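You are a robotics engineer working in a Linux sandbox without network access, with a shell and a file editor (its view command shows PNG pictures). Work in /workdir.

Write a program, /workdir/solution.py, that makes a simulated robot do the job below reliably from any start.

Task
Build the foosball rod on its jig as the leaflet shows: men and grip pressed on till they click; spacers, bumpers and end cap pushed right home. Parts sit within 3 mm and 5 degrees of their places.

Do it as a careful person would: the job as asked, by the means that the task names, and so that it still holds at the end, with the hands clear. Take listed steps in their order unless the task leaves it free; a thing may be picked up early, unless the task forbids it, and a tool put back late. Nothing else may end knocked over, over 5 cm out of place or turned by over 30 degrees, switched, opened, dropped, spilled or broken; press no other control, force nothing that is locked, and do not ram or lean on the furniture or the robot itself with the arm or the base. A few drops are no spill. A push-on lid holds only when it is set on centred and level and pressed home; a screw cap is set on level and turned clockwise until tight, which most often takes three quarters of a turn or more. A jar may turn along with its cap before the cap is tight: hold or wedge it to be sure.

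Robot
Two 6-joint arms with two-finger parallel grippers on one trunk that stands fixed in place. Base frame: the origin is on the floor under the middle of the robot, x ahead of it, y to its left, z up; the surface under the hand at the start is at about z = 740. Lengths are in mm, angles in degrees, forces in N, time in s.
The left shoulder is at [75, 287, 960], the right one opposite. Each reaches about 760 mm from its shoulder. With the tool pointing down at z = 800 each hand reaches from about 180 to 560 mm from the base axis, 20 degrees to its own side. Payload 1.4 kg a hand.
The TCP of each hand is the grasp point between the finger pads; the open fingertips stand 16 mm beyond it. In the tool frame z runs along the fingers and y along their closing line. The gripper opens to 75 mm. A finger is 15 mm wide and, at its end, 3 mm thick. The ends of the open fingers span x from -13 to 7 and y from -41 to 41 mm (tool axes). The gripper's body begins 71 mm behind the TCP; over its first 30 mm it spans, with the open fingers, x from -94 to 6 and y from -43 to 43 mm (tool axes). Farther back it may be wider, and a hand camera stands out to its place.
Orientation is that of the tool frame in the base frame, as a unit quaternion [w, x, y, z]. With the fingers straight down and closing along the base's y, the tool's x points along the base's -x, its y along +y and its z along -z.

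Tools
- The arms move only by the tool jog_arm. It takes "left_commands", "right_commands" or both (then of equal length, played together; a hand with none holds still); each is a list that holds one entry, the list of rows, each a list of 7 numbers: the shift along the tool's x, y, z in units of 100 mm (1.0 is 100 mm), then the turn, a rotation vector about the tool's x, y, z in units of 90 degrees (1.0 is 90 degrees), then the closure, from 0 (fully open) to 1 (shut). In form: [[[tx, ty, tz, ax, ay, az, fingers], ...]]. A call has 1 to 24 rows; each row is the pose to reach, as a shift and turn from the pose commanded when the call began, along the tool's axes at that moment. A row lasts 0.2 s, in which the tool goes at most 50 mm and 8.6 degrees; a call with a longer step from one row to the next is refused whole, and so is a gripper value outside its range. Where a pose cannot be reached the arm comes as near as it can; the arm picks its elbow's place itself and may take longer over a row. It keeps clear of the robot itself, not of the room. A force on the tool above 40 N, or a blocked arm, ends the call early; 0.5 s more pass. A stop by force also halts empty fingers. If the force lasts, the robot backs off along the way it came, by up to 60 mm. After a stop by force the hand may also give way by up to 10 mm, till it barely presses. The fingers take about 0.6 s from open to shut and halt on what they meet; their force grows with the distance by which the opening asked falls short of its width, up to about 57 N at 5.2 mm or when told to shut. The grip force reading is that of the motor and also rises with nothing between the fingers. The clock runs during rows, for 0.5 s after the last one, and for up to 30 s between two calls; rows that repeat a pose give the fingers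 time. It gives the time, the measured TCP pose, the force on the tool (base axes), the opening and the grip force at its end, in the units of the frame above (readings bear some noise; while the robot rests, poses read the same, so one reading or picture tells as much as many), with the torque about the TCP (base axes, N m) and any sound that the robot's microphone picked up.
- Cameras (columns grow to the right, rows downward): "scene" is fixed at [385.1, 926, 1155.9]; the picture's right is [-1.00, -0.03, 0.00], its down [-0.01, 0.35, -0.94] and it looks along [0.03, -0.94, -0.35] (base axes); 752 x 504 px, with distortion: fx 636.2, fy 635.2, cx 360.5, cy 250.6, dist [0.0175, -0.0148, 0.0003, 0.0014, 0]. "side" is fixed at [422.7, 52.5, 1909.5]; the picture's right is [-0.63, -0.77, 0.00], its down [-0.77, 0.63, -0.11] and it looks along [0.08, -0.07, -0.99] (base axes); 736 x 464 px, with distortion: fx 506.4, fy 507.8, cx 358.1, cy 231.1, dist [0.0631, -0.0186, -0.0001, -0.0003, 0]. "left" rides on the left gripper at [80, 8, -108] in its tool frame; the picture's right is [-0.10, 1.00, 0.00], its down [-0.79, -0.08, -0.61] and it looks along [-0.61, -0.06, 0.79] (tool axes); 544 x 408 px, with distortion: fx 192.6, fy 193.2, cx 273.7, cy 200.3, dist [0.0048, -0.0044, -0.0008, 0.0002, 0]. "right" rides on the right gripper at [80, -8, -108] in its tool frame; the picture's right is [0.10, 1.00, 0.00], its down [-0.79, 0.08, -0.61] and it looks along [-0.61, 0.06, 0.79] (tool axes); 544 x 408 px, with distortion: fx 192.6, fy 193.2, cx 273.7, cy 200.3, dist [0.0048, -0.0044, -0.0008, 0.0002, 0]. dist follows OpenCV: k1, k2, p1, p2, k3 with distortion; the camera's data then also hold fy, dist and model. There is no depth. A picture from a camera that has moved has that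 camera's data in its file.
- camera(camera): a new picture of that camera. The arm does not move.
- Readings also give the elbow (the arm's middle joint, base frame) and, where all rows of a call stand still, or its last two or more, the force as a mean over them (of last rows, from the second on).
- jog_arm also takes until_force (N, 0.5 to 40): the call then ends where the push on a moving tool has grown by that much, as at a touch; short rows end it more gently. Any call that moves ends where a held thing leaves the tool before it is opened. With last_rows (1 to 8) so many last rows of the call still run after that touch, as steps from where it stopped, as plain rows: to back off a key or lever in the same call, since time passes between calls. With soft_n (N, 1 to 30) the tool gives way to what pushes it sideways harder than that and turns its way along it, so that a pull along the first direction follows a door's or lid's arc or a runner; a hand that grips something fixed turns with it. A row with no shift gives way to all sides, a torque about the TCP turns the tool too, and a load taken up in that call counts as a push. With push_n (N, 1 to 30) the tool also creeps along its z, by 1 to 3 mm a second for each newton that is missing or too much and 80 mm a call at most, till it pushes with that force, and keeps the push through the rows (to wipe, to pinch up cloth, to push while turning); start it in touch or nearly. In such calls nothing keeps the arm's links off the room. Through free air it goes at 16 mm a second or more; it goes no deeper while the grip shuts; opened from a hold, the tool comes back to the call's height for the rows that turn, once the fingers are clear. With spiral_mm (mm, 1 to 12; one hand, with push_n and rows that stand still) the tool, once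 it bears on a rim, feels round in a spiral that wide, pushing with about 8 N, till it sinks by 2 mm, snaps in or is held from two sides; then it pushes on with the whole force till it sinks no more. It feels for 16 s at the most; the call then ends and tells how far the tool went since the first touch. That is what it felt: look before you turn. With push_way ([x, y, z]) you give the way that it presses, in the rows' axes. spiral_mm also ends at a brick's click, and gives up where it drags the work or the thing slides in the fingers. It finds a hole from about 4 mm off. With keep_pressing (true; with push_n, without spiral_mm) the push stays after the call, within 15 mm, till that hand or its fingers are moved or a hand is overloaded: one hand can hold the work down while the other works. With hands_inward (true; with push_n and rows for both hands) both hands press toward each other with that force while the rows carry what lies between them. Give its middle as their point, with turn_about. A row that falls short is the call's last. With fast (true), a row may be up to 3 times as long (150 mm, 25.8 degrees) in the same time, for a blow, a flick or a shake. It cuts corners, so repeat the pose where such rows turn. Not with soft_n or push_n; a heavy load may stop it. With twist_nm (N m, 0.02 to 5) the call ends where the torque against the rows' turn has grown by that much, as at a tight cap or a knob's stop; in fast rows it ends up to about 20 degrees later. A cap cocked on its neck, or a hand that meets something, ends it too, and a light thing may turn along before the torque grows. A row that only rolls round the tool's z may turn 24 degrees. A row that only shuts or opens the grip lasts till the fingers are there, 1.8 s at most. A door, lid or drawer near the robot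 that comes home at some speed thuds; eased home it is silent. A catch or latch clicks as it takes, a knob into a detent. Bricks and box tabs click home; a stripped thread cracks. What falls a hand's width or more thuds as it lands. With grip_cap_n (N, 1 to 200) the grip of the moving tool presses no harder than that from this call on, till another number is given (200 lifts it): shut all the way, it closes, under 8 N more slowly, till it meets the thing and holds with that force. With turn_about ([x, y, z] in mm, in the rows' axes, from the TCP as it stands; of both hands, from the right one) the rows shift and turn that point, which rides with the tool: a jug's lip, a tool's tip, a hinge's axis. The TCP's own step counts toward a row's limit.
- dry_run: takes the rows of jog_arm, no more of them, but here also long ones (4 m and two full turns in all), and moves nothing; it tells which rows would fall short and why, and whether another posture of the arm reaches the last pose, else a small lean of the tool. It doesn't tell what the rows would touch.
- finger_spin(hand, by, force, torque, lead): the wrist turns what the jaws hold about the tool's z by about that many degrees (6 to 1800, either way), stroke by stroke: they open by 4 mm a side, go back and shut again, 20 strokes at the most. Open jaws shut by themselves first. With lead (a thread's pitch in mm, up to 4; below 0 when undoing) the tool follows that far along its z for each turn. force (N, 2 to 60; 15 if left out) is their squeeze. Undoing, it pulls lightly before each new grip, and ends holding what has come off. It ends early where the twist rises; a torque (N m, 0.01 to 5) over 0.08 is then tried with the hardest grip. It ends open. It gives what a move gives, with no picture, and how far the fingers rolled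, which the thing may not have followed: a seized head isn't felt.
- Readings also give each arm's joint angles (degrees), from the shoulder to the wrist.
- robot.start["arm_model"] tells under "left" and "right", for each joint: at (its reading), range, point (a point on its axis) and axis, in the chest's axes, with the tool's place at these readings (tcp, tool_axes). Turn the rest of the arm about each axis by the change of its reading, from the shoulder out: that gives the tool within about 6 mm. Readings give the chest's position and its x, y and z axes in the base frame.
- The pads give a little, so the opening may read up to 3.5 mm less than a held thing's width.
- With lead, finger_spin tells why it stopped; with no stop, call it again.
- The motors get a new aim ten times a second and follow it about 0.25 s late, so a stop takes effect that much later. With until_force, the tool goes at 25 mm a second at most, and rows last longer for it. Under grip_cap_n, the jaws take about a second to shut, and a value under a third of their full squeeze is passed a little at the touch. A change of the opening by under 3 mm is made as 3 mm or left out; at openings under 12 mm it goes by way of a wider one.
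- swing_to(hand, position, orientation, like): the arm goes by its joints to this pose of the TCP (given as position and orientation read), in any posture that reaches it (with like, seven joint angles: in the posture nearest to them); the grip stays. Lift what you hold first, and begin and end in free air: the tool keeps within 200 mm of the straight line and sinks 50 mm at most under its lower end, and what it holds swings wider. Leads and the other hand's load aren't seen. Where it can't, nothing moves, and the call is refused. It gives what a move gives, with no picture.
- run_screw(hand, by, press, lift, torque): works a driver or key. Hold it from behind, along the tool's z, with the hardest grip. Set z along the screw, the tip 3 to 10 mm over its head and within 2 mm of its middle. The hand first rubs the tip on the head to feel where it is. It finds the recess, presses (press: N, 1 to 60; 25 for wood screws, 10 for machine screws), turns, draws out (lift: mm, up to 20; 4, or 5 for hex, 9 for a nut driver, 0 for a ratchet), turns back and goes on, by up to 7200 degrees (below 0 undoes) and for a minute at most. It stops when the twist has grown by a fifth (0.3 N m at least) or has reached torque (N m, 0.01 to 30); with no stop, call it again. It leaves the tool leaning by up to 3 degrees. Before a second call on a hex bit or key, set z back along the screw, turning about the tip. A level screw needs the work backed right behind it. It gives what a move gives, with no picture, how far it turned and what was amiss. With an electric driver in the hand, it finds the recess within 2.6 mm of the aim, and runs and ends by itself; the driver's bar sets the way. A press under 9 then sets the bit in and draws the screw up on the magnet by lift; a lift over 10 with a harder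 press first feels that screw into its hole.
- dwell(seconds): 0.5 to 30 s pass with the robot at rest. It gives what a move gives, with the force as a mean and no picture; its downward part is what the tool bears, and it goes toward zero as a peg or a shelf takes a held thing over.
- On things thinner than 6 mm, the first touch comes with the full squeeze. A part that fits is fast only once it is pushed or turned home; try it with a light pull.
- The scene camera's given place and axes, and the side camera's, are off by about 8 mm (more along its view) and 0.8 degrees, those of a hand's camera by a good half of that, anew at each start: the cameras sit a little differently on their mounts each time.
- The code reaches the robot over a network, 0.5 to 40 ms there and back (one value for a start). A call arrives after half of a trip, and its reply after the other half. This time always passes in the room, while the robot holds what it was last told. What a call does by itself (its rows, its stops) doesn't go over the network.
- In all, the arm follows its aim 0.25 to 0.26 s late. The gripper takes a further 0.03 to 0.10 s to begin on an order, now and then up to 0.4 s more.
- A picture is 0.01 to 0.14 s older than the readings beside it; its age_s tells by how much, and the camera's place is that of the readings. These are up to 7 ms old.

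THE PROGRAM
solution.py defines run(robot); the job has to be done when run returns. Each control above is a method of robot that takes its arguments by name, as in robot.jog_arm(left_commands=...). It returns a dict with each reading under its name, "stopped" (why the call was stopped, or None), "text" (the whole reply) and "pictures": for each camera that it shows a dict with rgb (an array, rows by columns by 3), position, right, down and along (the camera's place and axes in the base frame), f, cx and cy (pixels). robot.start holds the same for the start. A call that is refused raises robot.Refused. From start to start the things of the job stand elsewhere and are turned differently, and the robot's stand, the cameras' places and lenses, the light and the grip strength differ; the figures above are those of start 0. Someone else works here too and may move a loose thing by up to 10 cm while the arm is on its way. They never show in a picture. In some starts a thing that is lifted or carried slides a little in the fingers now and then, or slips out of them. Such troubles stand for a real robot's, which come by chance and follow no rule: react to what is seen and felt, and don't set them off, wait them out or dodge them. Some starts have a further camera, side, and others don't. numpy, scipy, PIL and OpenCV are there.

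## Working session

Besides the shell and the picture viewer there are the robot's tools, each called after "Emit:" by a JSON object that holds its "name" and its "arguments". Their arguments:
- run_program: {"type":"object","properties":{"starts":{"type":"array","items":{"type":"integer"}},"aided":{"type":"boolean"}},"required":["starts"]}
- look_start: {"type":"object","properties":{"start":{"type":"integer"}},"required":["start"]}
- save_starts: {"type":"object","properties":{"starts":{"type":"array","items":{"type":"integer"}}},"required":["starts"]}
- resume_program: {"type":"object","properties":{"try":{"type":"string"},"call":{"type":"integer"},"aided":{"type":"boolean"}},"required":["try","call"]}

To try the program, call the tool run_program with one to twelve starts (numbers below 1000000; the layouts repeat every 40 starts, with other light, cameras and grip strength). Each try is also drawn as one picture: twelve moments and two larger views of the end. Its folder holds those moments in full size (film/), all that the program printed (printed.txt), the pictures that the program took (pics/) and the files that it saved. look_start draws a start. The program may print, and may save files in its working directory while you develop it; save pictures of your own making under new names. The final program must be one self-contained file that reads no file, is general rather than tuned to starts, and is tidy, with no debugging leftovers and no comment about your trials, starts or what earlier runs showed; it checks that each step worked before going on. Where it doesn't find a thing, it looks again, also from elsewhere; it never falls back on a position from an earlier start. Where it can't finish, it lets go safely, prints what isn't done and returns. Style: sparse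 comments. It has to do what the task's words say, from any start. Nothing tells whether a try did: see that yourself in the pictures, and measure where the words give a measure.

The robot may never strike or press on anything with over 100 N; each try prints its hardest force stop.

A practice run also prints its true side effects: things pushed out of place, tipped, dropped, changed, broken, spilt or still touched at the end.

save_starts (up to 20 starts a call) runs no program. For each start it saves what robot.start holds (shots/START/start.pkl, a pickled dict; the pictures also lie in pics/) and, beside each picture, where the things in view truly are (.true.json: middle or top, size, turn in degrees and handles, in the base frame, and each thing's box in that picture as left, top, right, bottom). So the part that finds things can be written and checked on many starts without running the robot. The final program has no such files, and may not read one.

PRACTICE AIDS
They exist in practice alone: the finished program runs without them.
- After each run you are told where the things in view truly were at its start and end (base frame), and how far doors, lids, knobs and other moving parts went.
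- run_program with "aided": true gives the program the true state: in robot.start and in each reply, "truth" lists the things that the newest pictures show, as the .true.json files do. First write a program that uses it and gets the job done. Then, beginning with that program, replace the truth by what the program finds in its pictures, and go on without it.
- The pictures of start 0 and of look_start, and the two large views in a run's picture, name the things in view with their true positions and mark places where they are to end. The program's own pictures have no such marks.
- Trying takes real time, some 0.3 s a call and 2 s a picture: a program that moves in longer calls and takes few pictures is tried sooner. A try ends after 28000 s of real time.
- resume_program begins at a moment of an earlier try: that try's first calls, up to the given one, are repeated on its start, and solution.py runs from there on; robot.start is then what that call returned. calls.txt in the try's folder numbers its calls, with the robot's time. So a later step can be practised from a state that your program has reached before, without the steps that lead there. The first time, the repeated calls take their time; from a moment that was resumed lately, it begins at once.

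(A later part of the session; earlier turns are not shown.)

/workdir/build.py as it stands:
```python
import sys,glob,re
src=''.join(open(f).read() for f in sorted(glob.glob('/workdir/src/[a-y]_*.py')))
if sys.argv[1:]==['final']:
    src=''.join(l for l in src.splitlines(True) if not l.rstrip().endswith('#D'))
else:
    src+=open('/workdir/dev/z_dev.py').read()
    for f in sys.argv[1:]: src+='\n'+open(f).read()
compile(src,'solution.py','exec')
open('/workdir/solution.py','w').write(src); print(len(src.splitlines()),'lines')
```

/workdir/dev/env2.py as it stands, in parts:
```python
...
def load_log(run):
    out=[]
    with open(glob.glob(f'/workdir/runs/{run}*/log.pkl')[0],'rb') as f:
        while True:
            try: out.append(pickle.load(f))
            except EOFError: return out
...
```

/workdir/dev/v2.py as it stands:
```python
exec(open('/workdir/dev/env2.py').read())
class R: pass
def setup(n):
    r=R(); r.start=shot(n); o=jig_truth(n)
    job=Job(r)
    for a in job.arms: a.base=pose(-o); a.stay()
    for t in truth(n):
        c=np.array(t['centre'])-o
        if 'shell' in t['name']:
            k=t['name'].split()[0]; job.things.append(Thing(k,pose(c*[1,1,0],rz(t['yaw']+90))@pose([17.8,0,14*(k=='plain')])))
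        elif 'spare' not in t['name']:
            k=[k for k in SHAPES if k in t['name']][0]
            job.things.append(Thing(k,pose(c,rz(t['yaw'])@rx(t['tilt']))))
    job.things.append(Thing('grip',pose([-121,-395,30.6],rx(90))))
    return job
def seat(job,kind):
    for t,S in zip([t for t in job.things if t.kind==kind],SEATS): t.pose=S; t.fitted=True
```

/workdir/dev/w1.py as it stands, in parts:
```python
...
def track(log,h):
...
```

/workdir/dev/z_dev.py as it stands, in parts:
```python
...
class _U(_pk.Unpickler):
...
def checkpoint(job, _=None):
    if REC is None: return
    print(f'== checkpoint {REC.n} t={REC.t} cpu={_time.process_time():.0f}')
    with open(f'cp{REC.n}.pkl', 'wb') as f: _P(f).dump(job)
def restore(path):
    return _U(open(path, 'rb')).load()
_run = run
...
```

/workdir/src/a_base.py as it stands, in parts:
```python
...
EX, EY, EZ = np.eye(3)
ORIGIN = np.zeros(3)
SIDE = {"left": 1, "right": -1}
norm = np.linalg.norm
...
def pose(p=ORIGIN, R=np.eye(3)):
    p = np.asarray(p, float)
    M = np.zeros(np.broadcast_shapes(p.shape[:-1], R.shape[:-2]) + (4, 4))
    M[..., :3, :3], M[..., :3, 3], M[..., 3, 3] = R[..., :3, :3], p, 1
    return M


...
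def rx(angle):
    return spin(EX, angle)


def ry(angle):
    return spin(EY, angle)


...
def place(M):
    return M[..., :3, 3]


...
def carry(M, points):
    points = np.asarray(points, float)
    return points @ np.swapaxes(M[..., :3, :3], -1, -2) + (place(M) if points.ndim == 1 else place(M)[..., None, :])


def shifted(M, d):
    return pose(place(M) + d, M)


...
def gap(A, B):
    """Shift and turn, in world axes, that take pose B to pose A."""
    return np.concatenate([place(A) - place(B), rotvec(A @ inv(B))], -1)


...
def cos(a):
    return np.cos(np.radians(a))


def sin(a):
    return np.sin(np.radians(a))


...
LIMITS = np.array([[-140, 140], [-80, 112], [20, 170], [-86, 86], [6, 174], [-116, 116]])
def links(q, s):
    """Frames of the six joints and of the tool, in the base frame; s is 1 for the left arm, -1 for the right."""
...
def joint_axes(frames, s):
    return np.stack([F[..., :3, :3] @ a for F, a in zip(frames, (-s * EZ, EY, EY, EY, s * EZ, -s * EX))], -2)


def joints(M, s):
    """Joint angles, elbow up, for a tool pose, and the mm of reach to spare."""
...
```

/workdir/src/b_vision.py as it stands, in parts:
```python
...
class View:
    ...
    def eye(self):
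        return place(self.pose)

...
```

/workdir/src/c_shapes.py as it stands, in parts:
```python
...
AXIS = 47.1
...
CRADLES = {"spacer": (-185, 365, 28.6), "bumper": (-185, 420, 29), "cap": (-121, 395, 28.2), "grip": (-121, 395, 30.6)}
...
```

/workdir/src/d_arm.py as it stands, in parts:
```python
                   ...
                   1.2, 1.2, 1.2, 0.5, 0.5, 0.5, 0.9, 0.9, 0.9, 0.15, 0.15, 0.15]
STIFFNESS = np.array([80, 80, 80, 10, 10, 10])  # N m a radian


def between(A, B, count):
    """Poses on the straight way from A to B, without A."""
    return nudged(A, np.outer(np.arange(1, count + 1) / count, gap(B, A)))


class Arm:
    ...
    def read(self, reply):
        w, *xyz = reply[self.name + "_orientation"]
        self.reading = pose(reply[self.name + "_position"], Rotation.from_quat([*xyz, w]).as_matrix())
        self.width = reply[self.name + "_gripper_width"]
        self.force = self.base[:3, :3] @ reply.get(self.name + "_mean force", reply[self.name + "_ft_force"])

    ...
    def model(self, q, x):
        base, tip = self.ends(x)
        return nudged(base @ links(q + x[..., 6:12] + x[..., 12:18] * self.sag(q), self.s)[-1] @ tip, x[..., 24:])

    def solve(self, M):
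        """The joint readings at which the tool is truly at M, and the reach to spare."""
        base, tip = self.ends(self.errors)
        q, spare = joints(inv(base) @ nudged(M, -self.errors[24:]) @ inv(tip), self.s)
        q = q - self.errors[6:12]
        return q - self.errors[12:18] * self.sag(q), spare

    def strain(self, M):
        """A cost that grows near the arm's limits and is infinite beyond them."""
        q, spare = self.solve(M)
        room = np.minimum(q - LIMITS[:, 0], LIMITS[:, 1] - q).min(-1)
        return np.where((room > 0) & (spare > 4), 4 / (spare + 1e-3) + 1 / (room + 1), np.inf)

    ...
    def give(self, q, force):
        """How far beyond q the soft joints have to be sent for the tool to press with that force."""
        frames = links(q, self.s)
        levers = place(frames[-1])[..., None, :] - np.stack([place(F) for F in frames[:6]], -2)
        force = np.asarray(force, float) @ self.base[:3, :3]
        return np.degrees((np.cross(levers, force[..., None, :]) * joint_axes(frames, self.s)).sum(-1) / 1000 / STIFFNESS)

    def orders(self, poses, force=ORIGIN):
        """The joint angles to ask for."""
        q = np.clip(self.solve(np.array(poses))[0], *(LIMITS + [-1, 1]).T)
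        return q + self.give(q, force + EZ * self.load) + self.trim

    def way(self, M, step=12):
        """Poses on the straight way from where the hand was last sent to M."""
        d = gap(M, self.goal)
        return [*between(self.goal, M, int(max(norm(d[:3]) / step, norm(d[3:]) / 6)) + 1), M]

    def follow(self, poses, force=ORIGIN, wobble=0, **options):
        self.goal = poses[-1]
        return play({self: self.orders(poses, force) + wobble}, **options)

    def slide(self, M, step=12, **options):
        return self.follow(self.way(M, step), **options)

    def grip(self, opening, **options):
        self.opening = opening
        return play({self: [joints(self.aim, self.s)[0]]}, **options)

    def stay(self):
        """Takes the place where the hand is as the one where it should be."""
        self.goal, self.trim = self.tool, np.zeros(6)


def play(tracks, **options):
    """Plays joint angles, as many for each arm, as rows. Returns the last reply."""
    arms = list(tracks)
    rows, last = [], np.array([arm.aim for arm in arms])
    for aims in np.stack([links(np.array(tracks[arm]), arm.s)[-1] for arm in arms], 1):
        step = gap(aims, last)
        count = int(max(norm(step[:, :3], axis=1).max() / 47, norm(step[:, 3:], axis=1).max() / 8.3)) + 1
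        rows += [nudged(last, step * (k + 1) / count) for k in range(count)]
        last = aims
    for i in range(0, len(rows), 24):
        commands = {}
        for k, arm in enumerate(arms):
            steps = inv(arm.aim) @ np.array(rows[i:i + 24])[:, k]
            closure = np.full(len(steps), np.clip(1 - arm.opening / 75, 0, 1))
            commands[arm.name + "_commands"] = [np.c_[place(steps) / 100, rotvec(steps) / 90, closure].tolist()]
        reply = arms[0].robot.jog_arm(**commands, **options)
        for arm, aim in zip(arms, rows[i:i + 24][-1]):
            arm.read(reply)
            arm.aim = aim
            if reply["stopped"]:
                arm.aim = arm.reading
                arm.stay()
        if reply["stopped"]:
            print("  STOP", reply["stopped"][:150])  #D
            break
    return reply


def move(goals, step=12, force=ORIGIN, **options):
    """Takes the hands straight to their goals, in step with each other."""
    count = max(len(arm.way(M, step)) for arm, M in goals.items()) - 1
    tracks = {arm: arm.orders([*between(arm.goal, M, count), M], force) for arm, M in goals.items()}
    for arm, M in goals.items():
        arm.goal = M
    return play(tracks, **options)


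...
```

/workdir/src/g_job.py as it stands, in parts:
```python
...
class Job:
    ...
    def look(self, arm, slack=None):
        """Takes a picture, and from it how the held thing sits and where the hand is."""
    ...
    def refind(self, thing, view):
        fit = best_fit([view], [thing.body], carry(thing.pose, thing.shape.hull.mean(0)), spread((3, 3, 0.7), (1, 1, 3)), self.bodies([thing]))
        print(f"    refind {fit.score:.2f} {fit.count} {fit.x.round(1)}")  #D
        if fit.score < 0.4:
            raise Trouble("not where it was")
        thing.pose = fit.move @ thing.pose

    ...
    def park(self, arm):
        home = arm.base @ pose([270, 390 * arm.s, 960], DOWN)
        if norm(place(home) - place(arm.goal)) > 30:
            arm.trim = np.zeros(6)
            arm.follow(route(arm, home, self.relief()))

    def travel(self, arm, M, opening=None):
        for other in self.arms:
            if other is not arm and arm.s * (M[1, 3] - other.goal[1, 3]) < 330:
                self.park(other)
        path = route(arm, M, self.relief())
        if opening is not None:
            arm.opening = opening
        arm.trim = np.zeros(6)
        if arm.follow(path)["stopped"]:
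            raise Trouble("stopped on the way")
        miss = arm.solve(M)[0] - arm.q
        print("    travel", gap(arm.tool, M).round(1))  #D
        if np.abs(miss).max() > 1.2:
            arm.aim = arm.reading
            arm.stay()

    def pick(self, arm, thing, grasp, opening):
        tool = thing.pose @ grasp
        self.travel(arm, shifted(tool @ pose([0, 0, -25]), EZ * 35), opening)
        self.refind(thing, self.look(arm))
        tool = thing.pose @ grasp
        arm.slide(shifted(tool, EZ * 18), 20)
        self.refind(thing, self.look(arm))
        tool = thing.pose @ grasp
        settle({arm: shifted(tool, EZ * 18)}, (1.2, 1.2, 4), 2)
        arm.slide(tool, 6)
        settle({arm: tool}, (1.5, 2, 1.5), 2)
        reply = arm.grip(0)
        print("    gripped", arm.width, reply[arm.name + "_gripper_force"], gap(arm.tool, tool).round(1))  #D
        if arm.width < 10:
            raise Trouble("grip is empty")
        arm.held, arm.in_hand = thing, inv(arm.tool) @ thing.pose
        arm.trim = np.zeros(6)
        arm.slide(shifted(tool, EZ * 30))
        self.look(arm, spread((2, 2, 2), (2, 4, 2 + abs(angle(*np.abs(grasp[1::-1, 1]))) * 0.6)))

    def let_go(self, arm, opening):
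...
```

```bash
cd /workdir; cat > dev/w4.py <<'E'
exec(open('/workdir/dev/w1.py').read().split("if __name__")[0])
def J(q,s):
    F=links(q,s); return np.radians(np.cross(joint_axes(F,s),place(F[-1])-np.array([place(f) for f in F[:6]])))
for name,log in (('24',load_log('009_start24')),('3',load_log('009_start3')),('13',load_log('008_start13'))):
    for h in SIDE:
        T=[t for t in track(log,h) if norm(t['f'])<4 and t['c'][-1,1]>15]
        bad=[(t['n'],(t['c'][-1]-t['q']).round(1)) for t in T if np.abs(t['c'][-1]-t['q']).max()>2.5]
        T=[t for t in T if np.abs(t['c'][-1]-t['q']).max()<2.5]
        E=np.array([t['c'][-1]-t['q'] for t in T]); Js=np.array([J(t['q'],SIDE[h]) for t in T])
        def pred(t,d,b):
            q=t['q0'].copy()
            for c in t['c']: q=np.clip(q,c-b-d,c-b+d)
            return q
        from scipy.optimize import least_squares
        def res(p):
            R=np.array([pred(t,np.abs(p[:6]),p[6:])-t['q'] for t in T]); return np.c_[np.einsum('nj,njk->nk',R,Js),R*1.5].ravel()
        p=least_squares(res,np.r_[np.full(6,.2),np.zeros(6)],loss='soft_l1').x
        mad=lambda x: 1.48*np.median(np.abs(x-np.median(x,0)),0)
        print(name,h,len(T),'raw',mad(np.einsum('nj,njk->nk',E,Js)),'model',mad(res(p).reshape(-1,9))[:3],'d',np.abs(p[:6]),'b',p[6:],bad[:3])
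E
python3 dev/w4.py | tr -s ' '
```

```text
24 left 81 raw [1.08 1.2 2.01] model [1.15 0.84 1.61] d [0.11 0.51 0.29 0.52 0.22 0.31] b [-0.02 -0.14 -0.04 -0.08 -0.11 0.22] []
24 right 55 raw [1.53 1.39 3.14] model [1.62 1.04 1.58] d [0.07 0.7 0.37 0.81 0.2 0.38] b [ 0.04 -0.22 -0.1 -0. -0.15 0.2 ] []
3 left 89 raw [1.38 1.1 2.51] model [0.81 0.83 1.64] d [0.11 0.38 0.25 0.3 0.27 0.46] b [-0.01 -0.02 -0.08 -0.06 -0.03 0.41] [(222, array([-0.2, -0.4, -0.6, -2.5, -0.9, 1.1])), (223, array([-0.1, -0.5, -0.6, -2.5, -0.9, 1.4])), (224, array([-0.1, -0.5, -0.6, -2.7, -0.9, 1.6]))]
3 right 78 raw [1.58 1.02 2.68] model [1.17 0.9 1.58] d [0.08 0.63 0.24 0.39 0.35 0.32] b [-0.05 -0.25 0.02 -0.2 0.08 0.26] [(212, array([-0.7, -1.8, -0.1, -3.1, 0.4, -0.5])), (229, array([-0.2, -0.8, -0.9, -2.5, 0.7, -0.2])), (233, array([-0.1, 1.4, 0.4, 2.7, 0.1, -1.2]))]
13 left 31 raw [1.12 0.87 1.54] model [0.67 0.53 0.74] d [0.09 0.32 0.16 0.15 0.21 0.19] b [-0.03 -0.08 0.11 -0.16 -0.04 -0.01] []
13 right 46 raw [0.9 0.77 1.52] model [0.95 0.72 1.08] d [0.1 0.23 0.25 0.32 0.21 0.16] b [ 0.02 0.07 -0.19 0.12 -0.05 0.09] [(75, array([-0.1, 1.1, 0.3, 2.8, -0.4, 0.2]))]
```

```bash
cd /workdir; cat > dev/x3.py <<'E'
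FR=np.array([0.1,0.38,0.2,0.2,0.2,0.2])
def lead(arm,q,fr,eps=0.2):
    way,out=np.zeros(6),[]
    for step in np.diff(np.r_[[arm.q],q],axis=0):
        way=np.clip(way+step/eps,-1,1); out.append(way)
    return np.array(out)*fr
def jac(arm):
    q=arm.q; return gap(arm.model(q+np.eye(6)*0.01,arm.errors),arm.tool).T/0.01
def experiment(robot):
    job=restore('/workdir/runs/011_start24/cp392.pkl'); robot.n=392
    arm=job.arms[0]; arm.trim*=0
    M0=shifted(arm.goal,[0,30,30]); arm.slide(M0)
    bias=np.array([0,0.45,-1.43,0.82,-0.08,-0.03])
    arm.aim=links(joints(arm.aim,1)[0]-bias,1)[-1]
    for mode in ('none','lead','lead+cart','lead2+cart','wiggle+cart','cart'):
        rng=np.random.default_rng(1); errs=[]
        for k in range(9):
            M=shifted(M0,rng.uniform(-5,5,3)); q=arm.solve(np.array([M]))[0]; trim=np.zeros(6); e=[]
            for i in range(4):
                fr=FR*[1,1,0.3,0.3,1,0.5] if 'lead2' in mode else FR
                c=q+trim+(lead(arm,q,fr) if 'lead' in mode else 0)
                if 'wiggle' in mode and i==0: c=c+np.outer([1,1,-.7,-.7,.4,.4,-.2,-.2,0],[.3,.9,.5,.5,.4,.3])
                play({arm:c}); d=gap(M,arm.tool); e.append(d[:3])
                if 'cart' in mode:
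                    J=jac(arm)*np.array([1,1,1,1.5,1.5,1.5])[:,None]; w=np.diag([.3,30,.3,.3,.3,.3])
                    trim+=0.7*np.linalg.solve(J.T@J+w**2,J.T@np.r_[d[:3],0,0,0])
            errs.append(e)
        errs=np.array(errs); print(mode,'rms',np.sqrt((errs**2).mean(0)).round(1).tolist(),'mean',errs.mean(0)[0])
E
python3 build.py dev/x3.py
```

```text
1413 lines
```

Emit:
{"name": "resume_program", "arguments": {"try": "011_start24", "call": 392}}

```text
start 24: the program ran to its end; ended at 649 s after 217 calls; force stops 0; side effects: rod spacer a is still touched; picture: runs/013_start24/film.png
truly, at the start (base frame, mm): plain man shell middle [349.0, 551.0, 747.0], turned 161.0 degrees; plain man shell middle [386.0, 286.0, 747.0], turned -107.0 degrees; plain man shell middle [390.0, 174.0, 747.0], turned -94.0 degrees; plain man shell middle [393.0, 120.0, 747.0], turned -90.0 degrees; plain man shell middle [395.0, 65.0, 747.0], turned -97.0 degrees; spare foosball rod middle [629.0, 20.0, 770.0], turned 0.0 degrees; spacer ring middle [360.0, 385.0, 769.0], turned 180.0 degrees; rod bumper middle [360.0, 448.0, 769.0], turned 142.0 degrees; rod end cap middle [424.0, 415.0, 768.0], turned 90.0 degrees; spacer ring middle [360.0, -345.0, 769.0], turned 0.0 degrees; rod bumper middle [360.0, -400.0, 769.0], turned 24.0 degrees; striped man shell middle [391.0, 3.0, 747.0], turned -86.0 degrees; striped man shell middle [380.0, -55.0, 747.0], turned -90.0 degrees; striped man shell middle [382.0, -174.0, 747.0], turned 82.0 degrees; striped man shell middle [382.0, -262.0, 747.0], turned 96.0 degrees; striped man shell middle [555.0, -379.0, 747.0], turned 43.0 degrees
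truly, at the end (base frame, mm): plain man shell middle [527.0, -100.0, 781.0], turned -90.0 degrees; plain man shell middle [527.0, 260.0, 781.0], turned -90.0 degrees; plain man shell middle [527.0, 140.0, 781.0], turned -90.0 degrees; plain man shell middle [527.0, 20.0, 781.0], turned -90.0 degrees; plain man shell middle [527.0, -220.0, 781.0], turned -90.0 degrees; spare foosball rod middle [545.0, 20.0, 788.0], turned 180.0 degrees; spacer ring middle [549.0, 528.0, 817.0], turned -172.0 degrees; rod bumper middle [360.0, 448.0, 769.0], turned 142.0 degrees; rod end cap middle [424.0, 415.0, 768.0], turned 90.0 degrees; spacer ring middle [360.0, -345.0, 769.0], turned 0.0 degrees; rod bumper middle [360.0, -400.0, 769.0], turned 24.0 degrees; striped man shell middle [527.0, 260.0, 795.0], turned -89.0 degrees; striped man shell middle [527.0, -220.0, 795.0], turned -90.0 degrees; striped man shell middle [527.0, 140.0, 795.0], turned -89.0 degrees; striped man shell middle [527.0, -100.0, 795.0], turned -90.0 degrees; striped man shell middle [555.0, -379.0, 747.0], turned 43.0 degrees
none rms [[1.2, 1.1, 3.6], [1.2, 1.1, 3.7], [1.2, 1.1, 3.7], [1.2, 1.0, 3.7]] mean [1.04 0.54 2.73]
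lead rms [[1.8, 1.6, 2.6], [1.5, 1.5, 2.2], [1.5, 0.9, 1.9], [1.5, 0.9, 1.9]] mean [1.34 1.3  2.46]
lead+cart rms [[2.1, 0.8, 2.6], [1.2, 1.2, 1.8], [1.6, 1.2, 1.9], [0.9, 1.0, 1.5]] mean [1.67 0.01 2.31]
lead2+cart rms [[1.7, 1.0, 2.2], [1.1, 0.9, 1.5], [0.7, 0.5, 1.4], [1.0, 0.7, 1.7]] mean [1.58 0.11 2.09]
wiggle+cart rms [[1.6, 0.8, 2.5], [1.2, 0.4, 2.1], [0.9, 0.7, 2.0], [0.7, 0.9, 1.5]] mean [ 1.39 -0.18  2.35]
cart rms [[2.3, 1.2, 4.7], [0.7, 0.7, 0.7], [0.7, 0.7, 1.6], [0.5, 0.6, 0.8]] mean [2.14 0.83 3.99]
== end 609 t=648.9 cpu=2
```

```bash
cd /workdir; python3 - <<'E'
s=open('src/d_arm.py').read()
s=s.replace('''STIFFNESS = np.array([80, 80, 80, 10, 10, 10])  # N m a radian
''','''STIFFNESS = np.array([80, 80, 80, 10, 10, 10])  # N m a radian
LAG = np.array([0.1, 0.38, 0.06, 0.06, 0.2, 0.1])  # degrees that friction holds each joint back
''')
a=s.index('    def orders(self'); 
s=s[:a]+'''    def orders(self, poses, force=ORIGIN):
        """The joint angles to ask for on the way through the poses."""
        q = np.clip(self.solve(np.array(poses))[0], *(LIMITS + [-1, 1]).T)
        leads = []
        for step in np.diff(np.r_[[self.asked], q], axis=0):
            self.heading = np.clip(self.heading + step / 0.15, -1, 1)
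            leads.append(self.heading * LAG)
        self.goal, self.asked = poses[-1], q[-1]
        return q + leads + self.give(q, force + EZ * self.load) + self.trim

    def inch(self, shifts, point=ORIGIN):
        """Changes of the joint angles that shift a point of the tool a little without the shoulder, which sticks most."""
        tip, q = pose(point), self.q
        J = gap(self.model(q + np.eye(6) * 0.01, self.errors) @ tip, self.tool @ tip).T * [[100], [100], [100], [120], [120], [120]]
        return shifts @ np.linalg.solve(J.T @ J + np.diag([0.1, 900, 0.1, 0.1, 0.1, 0.1]), J[:3].T).T

    def way(self, M, step=12):
        """Poses on the straight way from where the hand was last sent to M."""
        d = gap(M, self.goal)
        return [*between(self.goal, M, int(max(norm(d[:3]) / step, norm(d[3:]) / 6)) + 1), M]

    def follow(self, poses, force=ORIGIN, wobble=0, **options):
        return play({self: self.orders(poses, force) + wobble}, **options)

    def slide(self, M, step=12, force=ORIGIN):
        return self.follow(self.way(M, step), force)

    def grip(self, opening):
        return grip([self], opening)

    def stay(self):
        """Takes the place where the hand is as the one where it should be."""
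        self.goal, self.asked, self.heading, self.trim = self.tool, self.q, np.zeros(6), np.zeros(6)


'''+s[s.index('def play('):s.index('def move(')]+'''def grip(arms, opening):
    for arm in arms:
        arm.opening = opening
    return play({arm: [joints(arm.aim, arm.s)[0]] for arm in arms})


def move(goals, step=12, force=ORIGIN):
    """Takes the hands straight to their goals, in step with each other."""
    count = max(len(arm.way(M, step)) for arm, M in goals.items()) - 1
    return play({arm: arm.orders([*between(arm.goal, M, count), M], force) for arm, M in goals.items()})


def settle(goals, within, tries=4, point=ORIGIN):
    """Edges the hands on till that point of each is within so many mm, along each axis, of where its goal has it."""
    if max(norm(gap(M, arm.goal) * [1, 1, 1, 3, 3, 3]) for arm, M in goals.items()) > 5:
        move(goals, 6)
    for arm, M in goals.items():
        q = arm.solve(M)[0]
        arm.goal, arm.asked, arm.trim = M, q, arm.trim + arm.asked - q
    for k in range(tries + 1):
        misses = np.array([carry(M, point) - carry(arm.tool, point) for arm, M in goals.items()])
        if k == tries or norm(misses / within, axis=1).max() < 1:
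            print("    settle", k, misses.round(1).tolist())  #D
            return
        for arm, miss in zip(goals, misses):
            arm.trim = arm.trim + arm.inch(np.clip(miss, -5, 5) * (0.8 if k == 0 else 0.6), point)
        play({arm: arm.orders([M]) for arm, M in goals.items()})
'''
open('src/d_arm.py','w').write(s)
s=open('src/g_job.py').read()
old=s[s.index('        miss = arm.solve(M)[0] - arm.q'):s.index('    def pick(')]
s=s.replace(old,'''        print("    travel", gap(arm.tool, M).round(1))  #D
        # A miss in free air tells how far the robot's commanded pose has strayed from the one kept here.
        share = 1 if norm(gap(arm.tool, M) * [1, 1, 1, 3, 3, 3]) > 9 else 0.3
        arm.aim = links(joints(arm.aim, arm.s)[0] + (arm.q - arm.asked) * share, arm.s)[-1]

''')
open('src/g_job.py','w').write(s)
s=open('dev/z_dev.py').read()
s=s.replace("    return _U(open(path, 'rb')).load()","""    job = _U(open(path, 'rb')).load()
    for a in job.arms:
        if not hasattr(a, 'asked'): a.asked, a.heading = a.solve(a.goal)[0], np.zeros(6)
    return job""")
open('dev/z_dev.py','w').write(s)
E
cat > dev/x2.py <<'E'
def tube_grasp(al,side,cx=2,cz=7):
    return rx(90*(1-side))@ry(-90+al)@pose([-cx,0,-cz])
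def tube_seat(s,y,lean):
    # z inward, x up
    return pose([0,y*s,AXIS],ry(-lean)@pose(R=np.c_[EZ,np.cross(-s*EY,EZ),-s*EY]))
def experiment(robot):
    job=restore('/workdir/runs/010_start24/cp370.pkl'); robot.n=370
    arm=job.arms[0]; job.park(job.arms[1])
    for kind,side in (('spacer',1),('bumper',-1),('cap',1)):
        thing=[t for t in job.things if t.kind==kind and t.pose[1,3]>0][0]; half=thing.shape.half
        thing.pose=tube_seat(1,0,0); thing.pose[:3,3]=[CRADLES[kind][0],CRADLES[kind][1]+8*(kind=='bumper'),CRADLES[kind][2]]
        G=tube_grasp(0,side)
        job.pick(arm,thing,G,40)
        leans=np.arange(0,60,5.); c=np.array([arm.strain(tube_seat(1,500,l)@G)+arm.strain(shifted(tube_seat(1,500,l)@G,EZ*40))+l/60 for l in leans]); lean=leans[c.argmin()]; print(kind,'lean',lean,c.min())
        S=lambda g: tube_seat(1,465+half+g,lean)
        R=(S(0)@G)[:3,:3]
        tool=lambda g: pose(place(S(g))-R@place(arm.in_hand),R)
        job.travel(arm,tool(22)); job.look(arm)
        arm.slide(tool(4),6)
        for _ in range(3):
            settle({arm:tool(4)},(0.7,1.5,0.7),3,place(arm.in_hand)); job.look(arm)
            miss=place(thing.pose)-place(S(4)); print('    before',miss,thing.pose[:3,2])
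            if norm(miss[::2])<0.9: break
        checkpoint(job)
        t=np.arange(24); r=np.clip((t-6)/14,0,1)*(t<22)
        for k in range(3):
            w=np.c_[cos(t*55)*r*(2+k),-np.minimum((t+1)*2+12*(k>0),12),sin(t*55)*r*(1.5+k)]
            arm.follow([tool(4)]*24,wobble=arm.inch(w,place(arm.in_hand))); at=carry(arm.tool,place(arm.in_hand))-place(S(0)); print('    search',k,at,arm.force)
            if at[1]<-4: break
        job.look(arm); print('    seen',place(thing.pose)-place(S(0)))
        if place(thing.pose)[1]>465+half-3: print('blocked'); return
        arm.stay()
        end={'spacer':-210,'bumper':-200,'cap':-24}[kind]
        for g in np.arange(-50,end,-50):
            arm.slide(tool(g),8); print('    on',g,gap(arm.tool,tool(g)).round(1),arm.force)
        arm.slide(tool(end),4); print('    on',end,gap(arm.tool,tool(end)).round(1),arm.force); job.look(arm); print('    seen',place(thing.pose))
        for f in (3,6,10,15)+(20,25)*(kind=='cap'):
            arm.follow([tool(end)]*2,-EY*f); print('    push',f,gap(arm.tool,tool(end)).round(1),arm.force)
        arm.follow([tool(end)]*2); job.look(arm); print('    seen',place(thing.pose))
        job.let_go(arm,40); thing.fitted=True; job.refind(thing,job.look(arm)); print('    left',place(thing.pose))
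        checkpoint(job)
E
python3 build.py dev/x2.py
```

```text
1444 lines
```

Emit:
{"name": "resume_program", "arguments": {"try": "010_start24", "call": 370}}

```text
start 24: the program ran to its end; ended at 544 s after 74 calls; force stops 0; side effects: none; picture: runs/014_start24/film.png
truly, at the start (base frame, mm): plain man shell middle [349.0, 551.0, 747.0], turned 161.0 degrees; plain man shell middle [386.0, 286.0, 747.0], turned -107.0 degrees; plain man shell middle [390.0, 174.0, 747.0], turned -94.0 degrees; plain man shell middle [393.0, 120.0, 747.0], turned -90.0 degrees; plain man shell middle [395.0, 65.0, 747.0], turned -97.0 degrees; spare foosball rod middle [629.0, 20.0, 770.0], turned 0.0 degrees; spacer ring middle [360.0, 385.0, 769.0], turned 180.0 degrees; rod bumper middle [360.0, 448.0, 769.0], turned 142.0 degrees; rod end cap middle [424.0, 415.0, 768.0], turned 90.0 degrees; spacer ring middle [360.0, -345.0, 769.0], turned 0.0 degrees; rod bumper middle [360.0, -400.0, 769.0], turned 24.0 degrees; striped man shell middle [391.0, 3.0, 747.0], turned -86.0 degrees; striped man shell middle [380.0, -55.0, 747.0], turned -90.0 degrees; striped man shell middle [382.0, -174.0, 747.0], turned 82.0 degrees; striped man shell middle [382.0, -262.0, 747.0], turned 96.0 degrees; striped man shell middle [555.0, -379.0, 747.0], turned 43.0 degrees
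truly, at the end (base frame, mm): plain man shell middle [528.0, -100.0, 781.0], turned -90.0 degrees; plain man shell middle [527.0, 260.0, 781.0], turned -90.0 degrees; plain man shell middle [527.0, 140.0, 781.0], turned -90.0 degrees; plain man shell middle [527.0, 20.0, 781.0], turned -90.0 degrees; plain man shell middle [528.0, -220.0, 781.0], turned -90.0 degrees; spare foosball rod middle [545.0, 21.0, 788.0], turned 0.0 degrees; spacer ring middle [545.0, 283.0, 787.0], turned -180.0 degrees; rod bumper middle [544.0, 483.0, 787.0], turned 167.0 degrees; rod end cap middle [424.0, 415.0, 768.0], turned 90.0 degrees; spacer ring middle [360.0, -345.0, 769.0], turned 0.0 degrees; rod bumper middle [360.0, -400.0, 769.0], turned 24.0 degrees; striped man shell middle [527.0, 260.0, 795.0], turned -90.0 degrees; striped man shell middle [528.0, -220.0, 795.0], turned -90.0 degrees; striped man shell middle [527.0, 140.0, 795.0], turned -89.0 degrees; striped man shell middle [528.0, -100.0, 795.0], turned -90.0 degrees; striped man shell middle [555.0, -379.0, 747.0], turned 43.0 degrees
[0.23 0.4  0.48]
    before [-0.85  0.   -1.54] [ 0.01 -0.99 -0.16]
== checkpoint 427 t=517.3 cpu=5
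    search 0 [ 0.62 -6.77 -0.1 ] [-0.8 -0.3 -0.5]
    [pic 429]    in hand 0.47 36 [-0.1 -0.   0.6 -0.2  1.2  0.3]
    look left 0.56 350 [-0.1 -0.5 -0.1 -0.   0.   0. ] sd [0.23 0.39 0.47]
    seen [ 0.96 -6.39 -0.81]
    on -50 [ 0.2 39.5  2.7  5.3 -1.8  2.7] [ 1.35  7.41 -1.49]
    on -100 [-2.5 75.7 13.7 11.8 -2.   6.1] [ 0.21 13.01 -1.67]
    on -150 [ -0.6 118.9  28.4  17.3  -3.5   9. ] [-0.65 23.3  -1.25]
  STOP stopped in row 9 (left hand): the arm was blocked; the commanded pose is now the measured one
    on -200 [ -1.2 177.3  35.3  24.1  -3.8  11.1] [-2.93  3.89 -2.79]
    [pic 434]    in hand 0.38 37 [ 2.1  0.6  2.9  0.3 -1.4 -0.3]
    look left 0.58 499 [-0.5 -2.9 -1.1 -0.2 -0.1 -0.2] sd [0.31 0.39 0.63]
    seen [ -0.41 459.92  80.46]
  STOP stopped in row 6 (left hand): the arm was blocked; the commanded pose is now the measured one
    push 3 [  2.4 179.3  58.2  25.8  -5.9  13. ] [-0.94  5.2  -2.09]
  STOP stopped in row 6 (left hand): the arm was blocked; the commanded pose is now the measured one
    push 6 [  5.4 177.7  66.5  26.8  -7.3  13. ] [-0.13  4.41 -2.69]
  STOP stopped in row 6 (left hand): the arm was blocked; the commanded pose is now the measured one
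    push 10 [  9.3 176.5  74.7  26.4  -8.3  12.9] [-1.74  4.89 -2.59]
  STOP stopped in row 6 (left hand): the arm was blocked; the commanded pose is now the measured one
    push 15 [  6.1 174.6  87.7  26.3  -9.5  12.9] [ 1.37  4.01 -2.29]
  STOP stopped in row 6 (left hand): the arm was blocked; the commanded pose is now the measured one
    [pic 440]    in hand 0.34 37 [-1.2  0.6  0.7  0.2 -1.1 -0.4]
    look left 0.61 413 [ 0.1 -0.7 -0.4 -0.1 -0.   0. ] sd [0.38 0.5  0.66]
    seen [  9.66 453.48 117.92]
    [pic 444]    look left 0.55 467 [-0.   1.9  0.5  0.1 -0.1  0.1] sd [0.45 0.51 0.48]
    refind 0.11 60 [-4.9  1.2 -0.  -0.   0.2 -2.9]
Traceback (most recent call last):
  File "solution.py", line 1399, in run
    (globals().get('experiment') or _run)(REC)
    ~~~~~~~~~~~~~~~~~~~~~~~~~~~~~~~~~~~~~^^^^^
  File "solution.py", line 1443, in experiment
    job.let_go(arm,40); thing.fitted=True; job.refind(thing,job.look(arm)); print('    left',place(thing.pose))
                                           ~~~~~~~~~~^^^^^^^^^^^^^^^^^^^^^
  File "solution.py", line 1113, in refind
    raise Trouble("not where it was")
<run_path>.Trouble: not where it was

== end 444 t=544.1 cpu=7
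```

```bash
cd /workdir; cat runs/014*/printed.txt | tr -s ' ' | cut -c1-130
```

```text
 travel [ 0.9 -1.5 -0.4 0. 0.1 -0.4]
 [pic 373] look left 0.54 728 [-0.6 0.6 -0.2 0.1 0.1 0.1] sd [0.27 0.29 0.4 ]
 refind 0.55 86 [-0.4 0.3 -0. 0. -0. 0.1]
 [pic 375] look left 0.50 514 [ 0.4 -0.4 0.4 0. 0. -0.1] sd [0.16 0.22 0.33]
 refind 0.59 103 [-0. 0.4 0.2 -0.7 0.1 -0.2]
 settle 2 [[0.1, -0.2, 0.2]]
 settle 0 [[-0.4, -0.6, -0.5]]
 gripped 25.8 49.9 [ 0.3 0.3 0.2 0.7 -0.1 0.4]
 [pic 381] in hand 0.56 93 [-1.2 -0.4 1.1 0.2 1.7 -0.3]
 look left 0.49 581 [-0.2 0. 0.3 -0. 0.1 -0. ] sd [0.17 0.23 0.34]
spacer lean 20.0 0.539298983964386
 travel [-1.4 -2.4 0.5 -0. 0.3 -0.2]
 [pic 383] in hand 0.51 97 [ 0.1 -0. -0.1 0.2 -0. 0. ]
 look left 0.40 191 [-0.6 1. -0.4 -0. -0. -0. ] sd [0.25 0.3 0.4 ]
 settle 3 [[-0.6, -0.3, -1.3]]
 [pic 388] in hand 0.42 97 [ 0.1 0.1 0. -0. 0.4 0. ]
 look left 0.42 218 [ 0. -0.6 0.2 -0. -0.1 0.1] sd [0.23 0.3 0.38]
 before [0.04 0.79 0.67] [-0.02 -1. 0.04]
== checkpoint 388 t=466.7 cpu=2
 search 0 [ 1.15 -5.79 -0.1 ] [ 1.4 0.11 -0.2 ]
 [pic 390] in hand 0.44 94 [-0. -0. 0.2 0. 0.6 0.1]
 look left 0.38 256 [ 0. 0.2 -0.1 -0.1 -0.1 0. ] sd [0.22 0.29 0.38]
 seen [ 0.76 -6.22 -0.49]
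 on -50 [ 0.5 4.3 -0.1 0.4 -0.1 0.2] [ 1.3 -0.29 -0.7 ]
 on -100 [ 0.6 3.2 -0.5 0.5 -0. 0.2] [ 0.4 -0.4 0.3]
 on -150 [ 1.5 3.6 -0.7 0.4 -0.1 0. ] [-0.1 0.5 -1. ]
 on -200 [ 0.3 2.9 -0.8 0.7 -0.4 0.3] [ 0.7 0.21 -0.9 ]
 on -210 [ 0.6 3. -1.1 0.5 -0.3 0.5] [-1.2 0.29 0.3 ]
 [pic 396] in hand 0.26 100 [-0.3 -2.4 0.6 -0. -4.3 -0.5]
 look left 0.48 900 [ 0.1 -2.3 0.3 0.2 0.1 -0.1] sd [0.09 0.11 0.13]
 seen [ 0.03 265.31 45.41]
 push 3 [ 0.2 3.2 -0.8 -0. -0.2 0.6] [0.38 3.3 0.21]
 push 6 [ 0.1 1.9 -0.9 0.4 -0.4 0.4] [ 0.95 7.41 -0.38]
 push 10 [-0. -0.1 -0.8 0.6 -0.3 -0.1] [ 1.03 10.31 -3.28]
 push 15 [-0.1 -2.2 -0.6 0.5 -0.4 -0.8] [ 1.1 15.51 -2.67]
 [pic 402] in hand 0.17 105 [0.8 1. 0.2 0.1 0.5 0.8]
 look left 0.48 900 [-0.3 -0.3 0.3 -0. 0. -0. ] sd [0.09 0.11 0.12]
 seen [ -0.18 264.59 45.37]
 [pic 406] look left 0.51 900 [ 0.1 -0.3 -0.2 0.1 0. 0. ] sd [0.17 0.17 0.2 ]
 refind 0.74 30 [-0.1 -1.4 0.2 0.3 -0.1 0.3]
 left [ -0.27 263.16 45.55]
== checkpoint 406 t=491.1 cpu=3
 travel [ 1.6 0.3 -0.6 0.2 -0.1 0. ]
 [pic 409] look left 0.50 619 [-0.6 0.4 0.2 -0.1 0.1 0.2] sd [0.29 0.31 0.43]
 refind 0.70 62 [-0. 0.5 -0.6 -1.3 -0. -0.3]
 [pic 411] look left 0.52 523 [-0. 1. 0.7 -0.1 0.1 -0. ] sd [0.21 0.24 0.41]
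 refind 0.68 74 [-0. -0.9 -0.6 -1. -0.1 -0.1]
 settle 0 [[-0.3, 0.0, 2.8]]
 settle 0 [[1.0, 0.1, 1.0]]
 gripped 21.2 50.0 [ 0.2 -0.4 -1.3 0.9 0. 0.4]
 [pic 415] in hand 0.39 44 [ 2.4 0.1 -0.7 0.1 4.8 -0. ]
 look left 0.49 643 [-0.6 -1.8 1.9 0. 0.1 -0.1] sd [0.16 0.24 0.37]
bumper lean 5.0 0.8161688288325927
 travel [ 0.5 2.6 -0.5 0.2 0.1 0.1]
 [pic 417] in hand 0.20 46 [-0.3 -0.5 0.4 -0.1 -0.1 -0.5]
 look left 0.59 312 [-0. -0.3 0.2 -0. -0. -0. ] sd [0.28 0.48 0.56]
 settle 1 [[0.4, 0.1, 0.5]]
 [pic 420] in hand 0.40 33 [-5.5 0. -2.1 -0. 3.1 -0.1]
 look left 0.56 351 [ 0.1 -0.3 0.1 0. -0. -0. ] sd [0.23 0.43 0.53]
 before [-0.53 -6.25 1.49] [ 0.01 -0.99 -0.12]
 settle 1 [[0.1, -0.1, 0.6]]
 [pic 423] in hand 0.41 34 [-0.4 0.1 0.3 0. 1.7 0. ]
 look left 0.56 345 [-1.1 1.3 -0.6 -0. 0. 0. ] sd [0.23 0.4 0.48]
 before [ 1.38 -2.28 -0.54] [ 0.01 -0.99 -0.15]
 settle 3 [[0.5, 0.1, 0.9]]
 [pic 427] in hand 0.41 34 [0. 0. 0.2 0. 0.4 0. ]
 look left 0.57 338 [ 0.8 -0.3 0.2 -0. 0.1 0. ] sd [0.23 0.4 0.48]
 before [-0.85 0. -1.54] [ 0.01 -0.99 -0.16]
== checkpoint 427 t=517.3 cpu=5
 search 0 [ 0.62 -6.77 -0.1 ] [-0.8 -0.3 -0.5]
 [pic 429] in hand 0.47 36 [-0.1 -0. 0.6 -0.2 1.2 0.3]
 look left 0.56 350 [-0.1 -0.5 -0.1 -0. 0. 0. ] sd [0.23 0.39 0.47]
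 seen [ 0.96 -6.39 -0.81]
 on -50 [ 0.2 39.5 2.7 5.3 -1.8 2.7] [ 1.35 7.41 -1.49]
 on -100 [-2.5 75.7 13.7 11.8 -2. 6.1] [ 0.21 13.01 -1.67]
 on -150 [ -0.6 118.9 28.4 17.3 -3.5 9. ] [-0.65 23.3 -1.25]
 STOP stopped in row 9 (left hand): the arm was blocked; the commanded pose is now the measured one
 on -200 [ -1.2 177.3 35.3 24.1 -3.8 11.1] [-2.93 3.89 -2.79]
 [pic 434] in hand 0.38 37 [ 2.1 0.6 2.9 0.3 -1.4 -0.3]
 look left 0.58 499 [-0.5 -2.9 -1.1 -0.2 -0.1 -0.2] sd [0.31 0.39 0.63]
 seen [ -0.41 459.92 80.46]
 STOP stopped in row 6 (left hand): the arm was blocked; the commanded pose is now the measured one
 push 3 [ 2.4 179.3 58.2 25.8 -5.9 13. ] [-0.94 5.2 -2.09]
 STOP stopped in row 6 (left hand): the arm was blocked; the commanded pose is now the measured one
 push 6 [ 5.4 177.7 66.5 26.8 -7.3 13. ] [-0.13 4.41 -2.69]
 STOP stopped in row 6 (left hand): the arm was blocked; the commanded pose is now the measured one
 push 10 [ 9.3 176.5 74.7 26.4 -8.3 12.9] [-1.74 4.89 -2.59]
 STOP stopped in row 6 (left hand): the arm was blocked; the commanded pose is now the measured one
 push 15 [ 6.1 174.6 87.7 26.3 -9.5 12.9] [ 1.37 4.01 -2.29]
 STOP stopped in row 6 (left hand): the arm was blocked; the commanded pose is now the measured one
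 [pic 440] in hand 0.34 37 [-1.2 0.6 0.7 0.2 -1.1 -0.4]
 look left 0.61 413 [ 0.1 -0.7 -0.4 -0.1 -0. 0. ] sd [0.38 0.5 0.66]
 seen [ 9.66 453.48 117.92]
 [pic 444] look left 0.55 467 [-0. 1.9 0.5 0.1 -0.1 0.1] sd [0.45 0.51 0.48]
 refind 0.11 60 [-4.9 1.2 -0. -0. 0.2 -2.9]
Traceback (most recent call last):
 File "solution.py", line 1399, in run
 (globals().get('experiment') or _run)(REC)
 ~~~~~~~~~~~~~~~~~~~~~~~~~~~~~~~~~~~~~^^^^^
 File "solution.py", line 1443, in experiment
 job.let_go(arm,40); thing.fitted=True; job.refind(thing,job.look(arm)); print(' left',place(thing.pose))
 ~~~~~~~~~~^^^^^^^^^^^^^^^^^^^^^
 File "solution.py", line 1113, in refind
 raise Trouble("not where it was")
<run_path>.Trouble: not where it was

== end 444 t=544.1 cpu=7
```

```bash
cd /workdir; ls; ls src dev runs; wc -l src/*.py; cat build.py
```

```text
build.py
crop.py
dev
mont.py
pics
runs
shots
solution.py
src
start0
v
dev:
a_base.py
b_vision.py
ba.py
ba1.pkl
c_kin.py
dbg.py
env.py
env2.py
ex1.py
ex2.py
ex3.py
ex4.py
geo.py
kin.py
rect.py
t1.py
t2.py
t3.py
t4.py
t5.py
t6.py
t7.py
u1.py
u2.py
u3.py
u4.py
u5.py
u6.py
u7.py
u8.py
v1.py
v2.py
v3.py
v4.py
v5.py
v6.py
w1.py
w2.py
w3.py
w4.py
x1.py
x2.py
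x3.py
z_dev.py

runs:
003_start28
004_start28
005_start28
006_start24
007_start24
007_start27
008_start13
008_start24
009_start24
009_start3
010_start24
011_start24
012_start24
013_start24
014_start24

src:
a_base.py
b_vision.py
c_shapes.py
d_arm.py
e_plan.py
f_find.py
g_job.py
  152 src/a_base.py
  278 src/b_vision.py
   91 src/c_shapes.py
  203 src/d_arm.py
  125 src/e_plan.py
  197 src/f_find.py
  307 src/g_job.py
 1353 total
import sys,glob,re
src=''.join(open(f).read() for f in sorted(glob.glob('/workdir/src/[a-y]_*.py')))
if sys.argv[1:]==['final']:
    src=''.join(l for l in src.splitlines(True) if not l.rstrip().endswith('#D'))
else:
    src+=open('/workdir/dev/z_dev.py').read()
    for f in sys.argv[1:]: src+='\n'+open(f).read()
compile(src,'solution.py','exec')
open('/workdir/solution.py','w').write(src); print(len(src.splitlines()),'lines')
```

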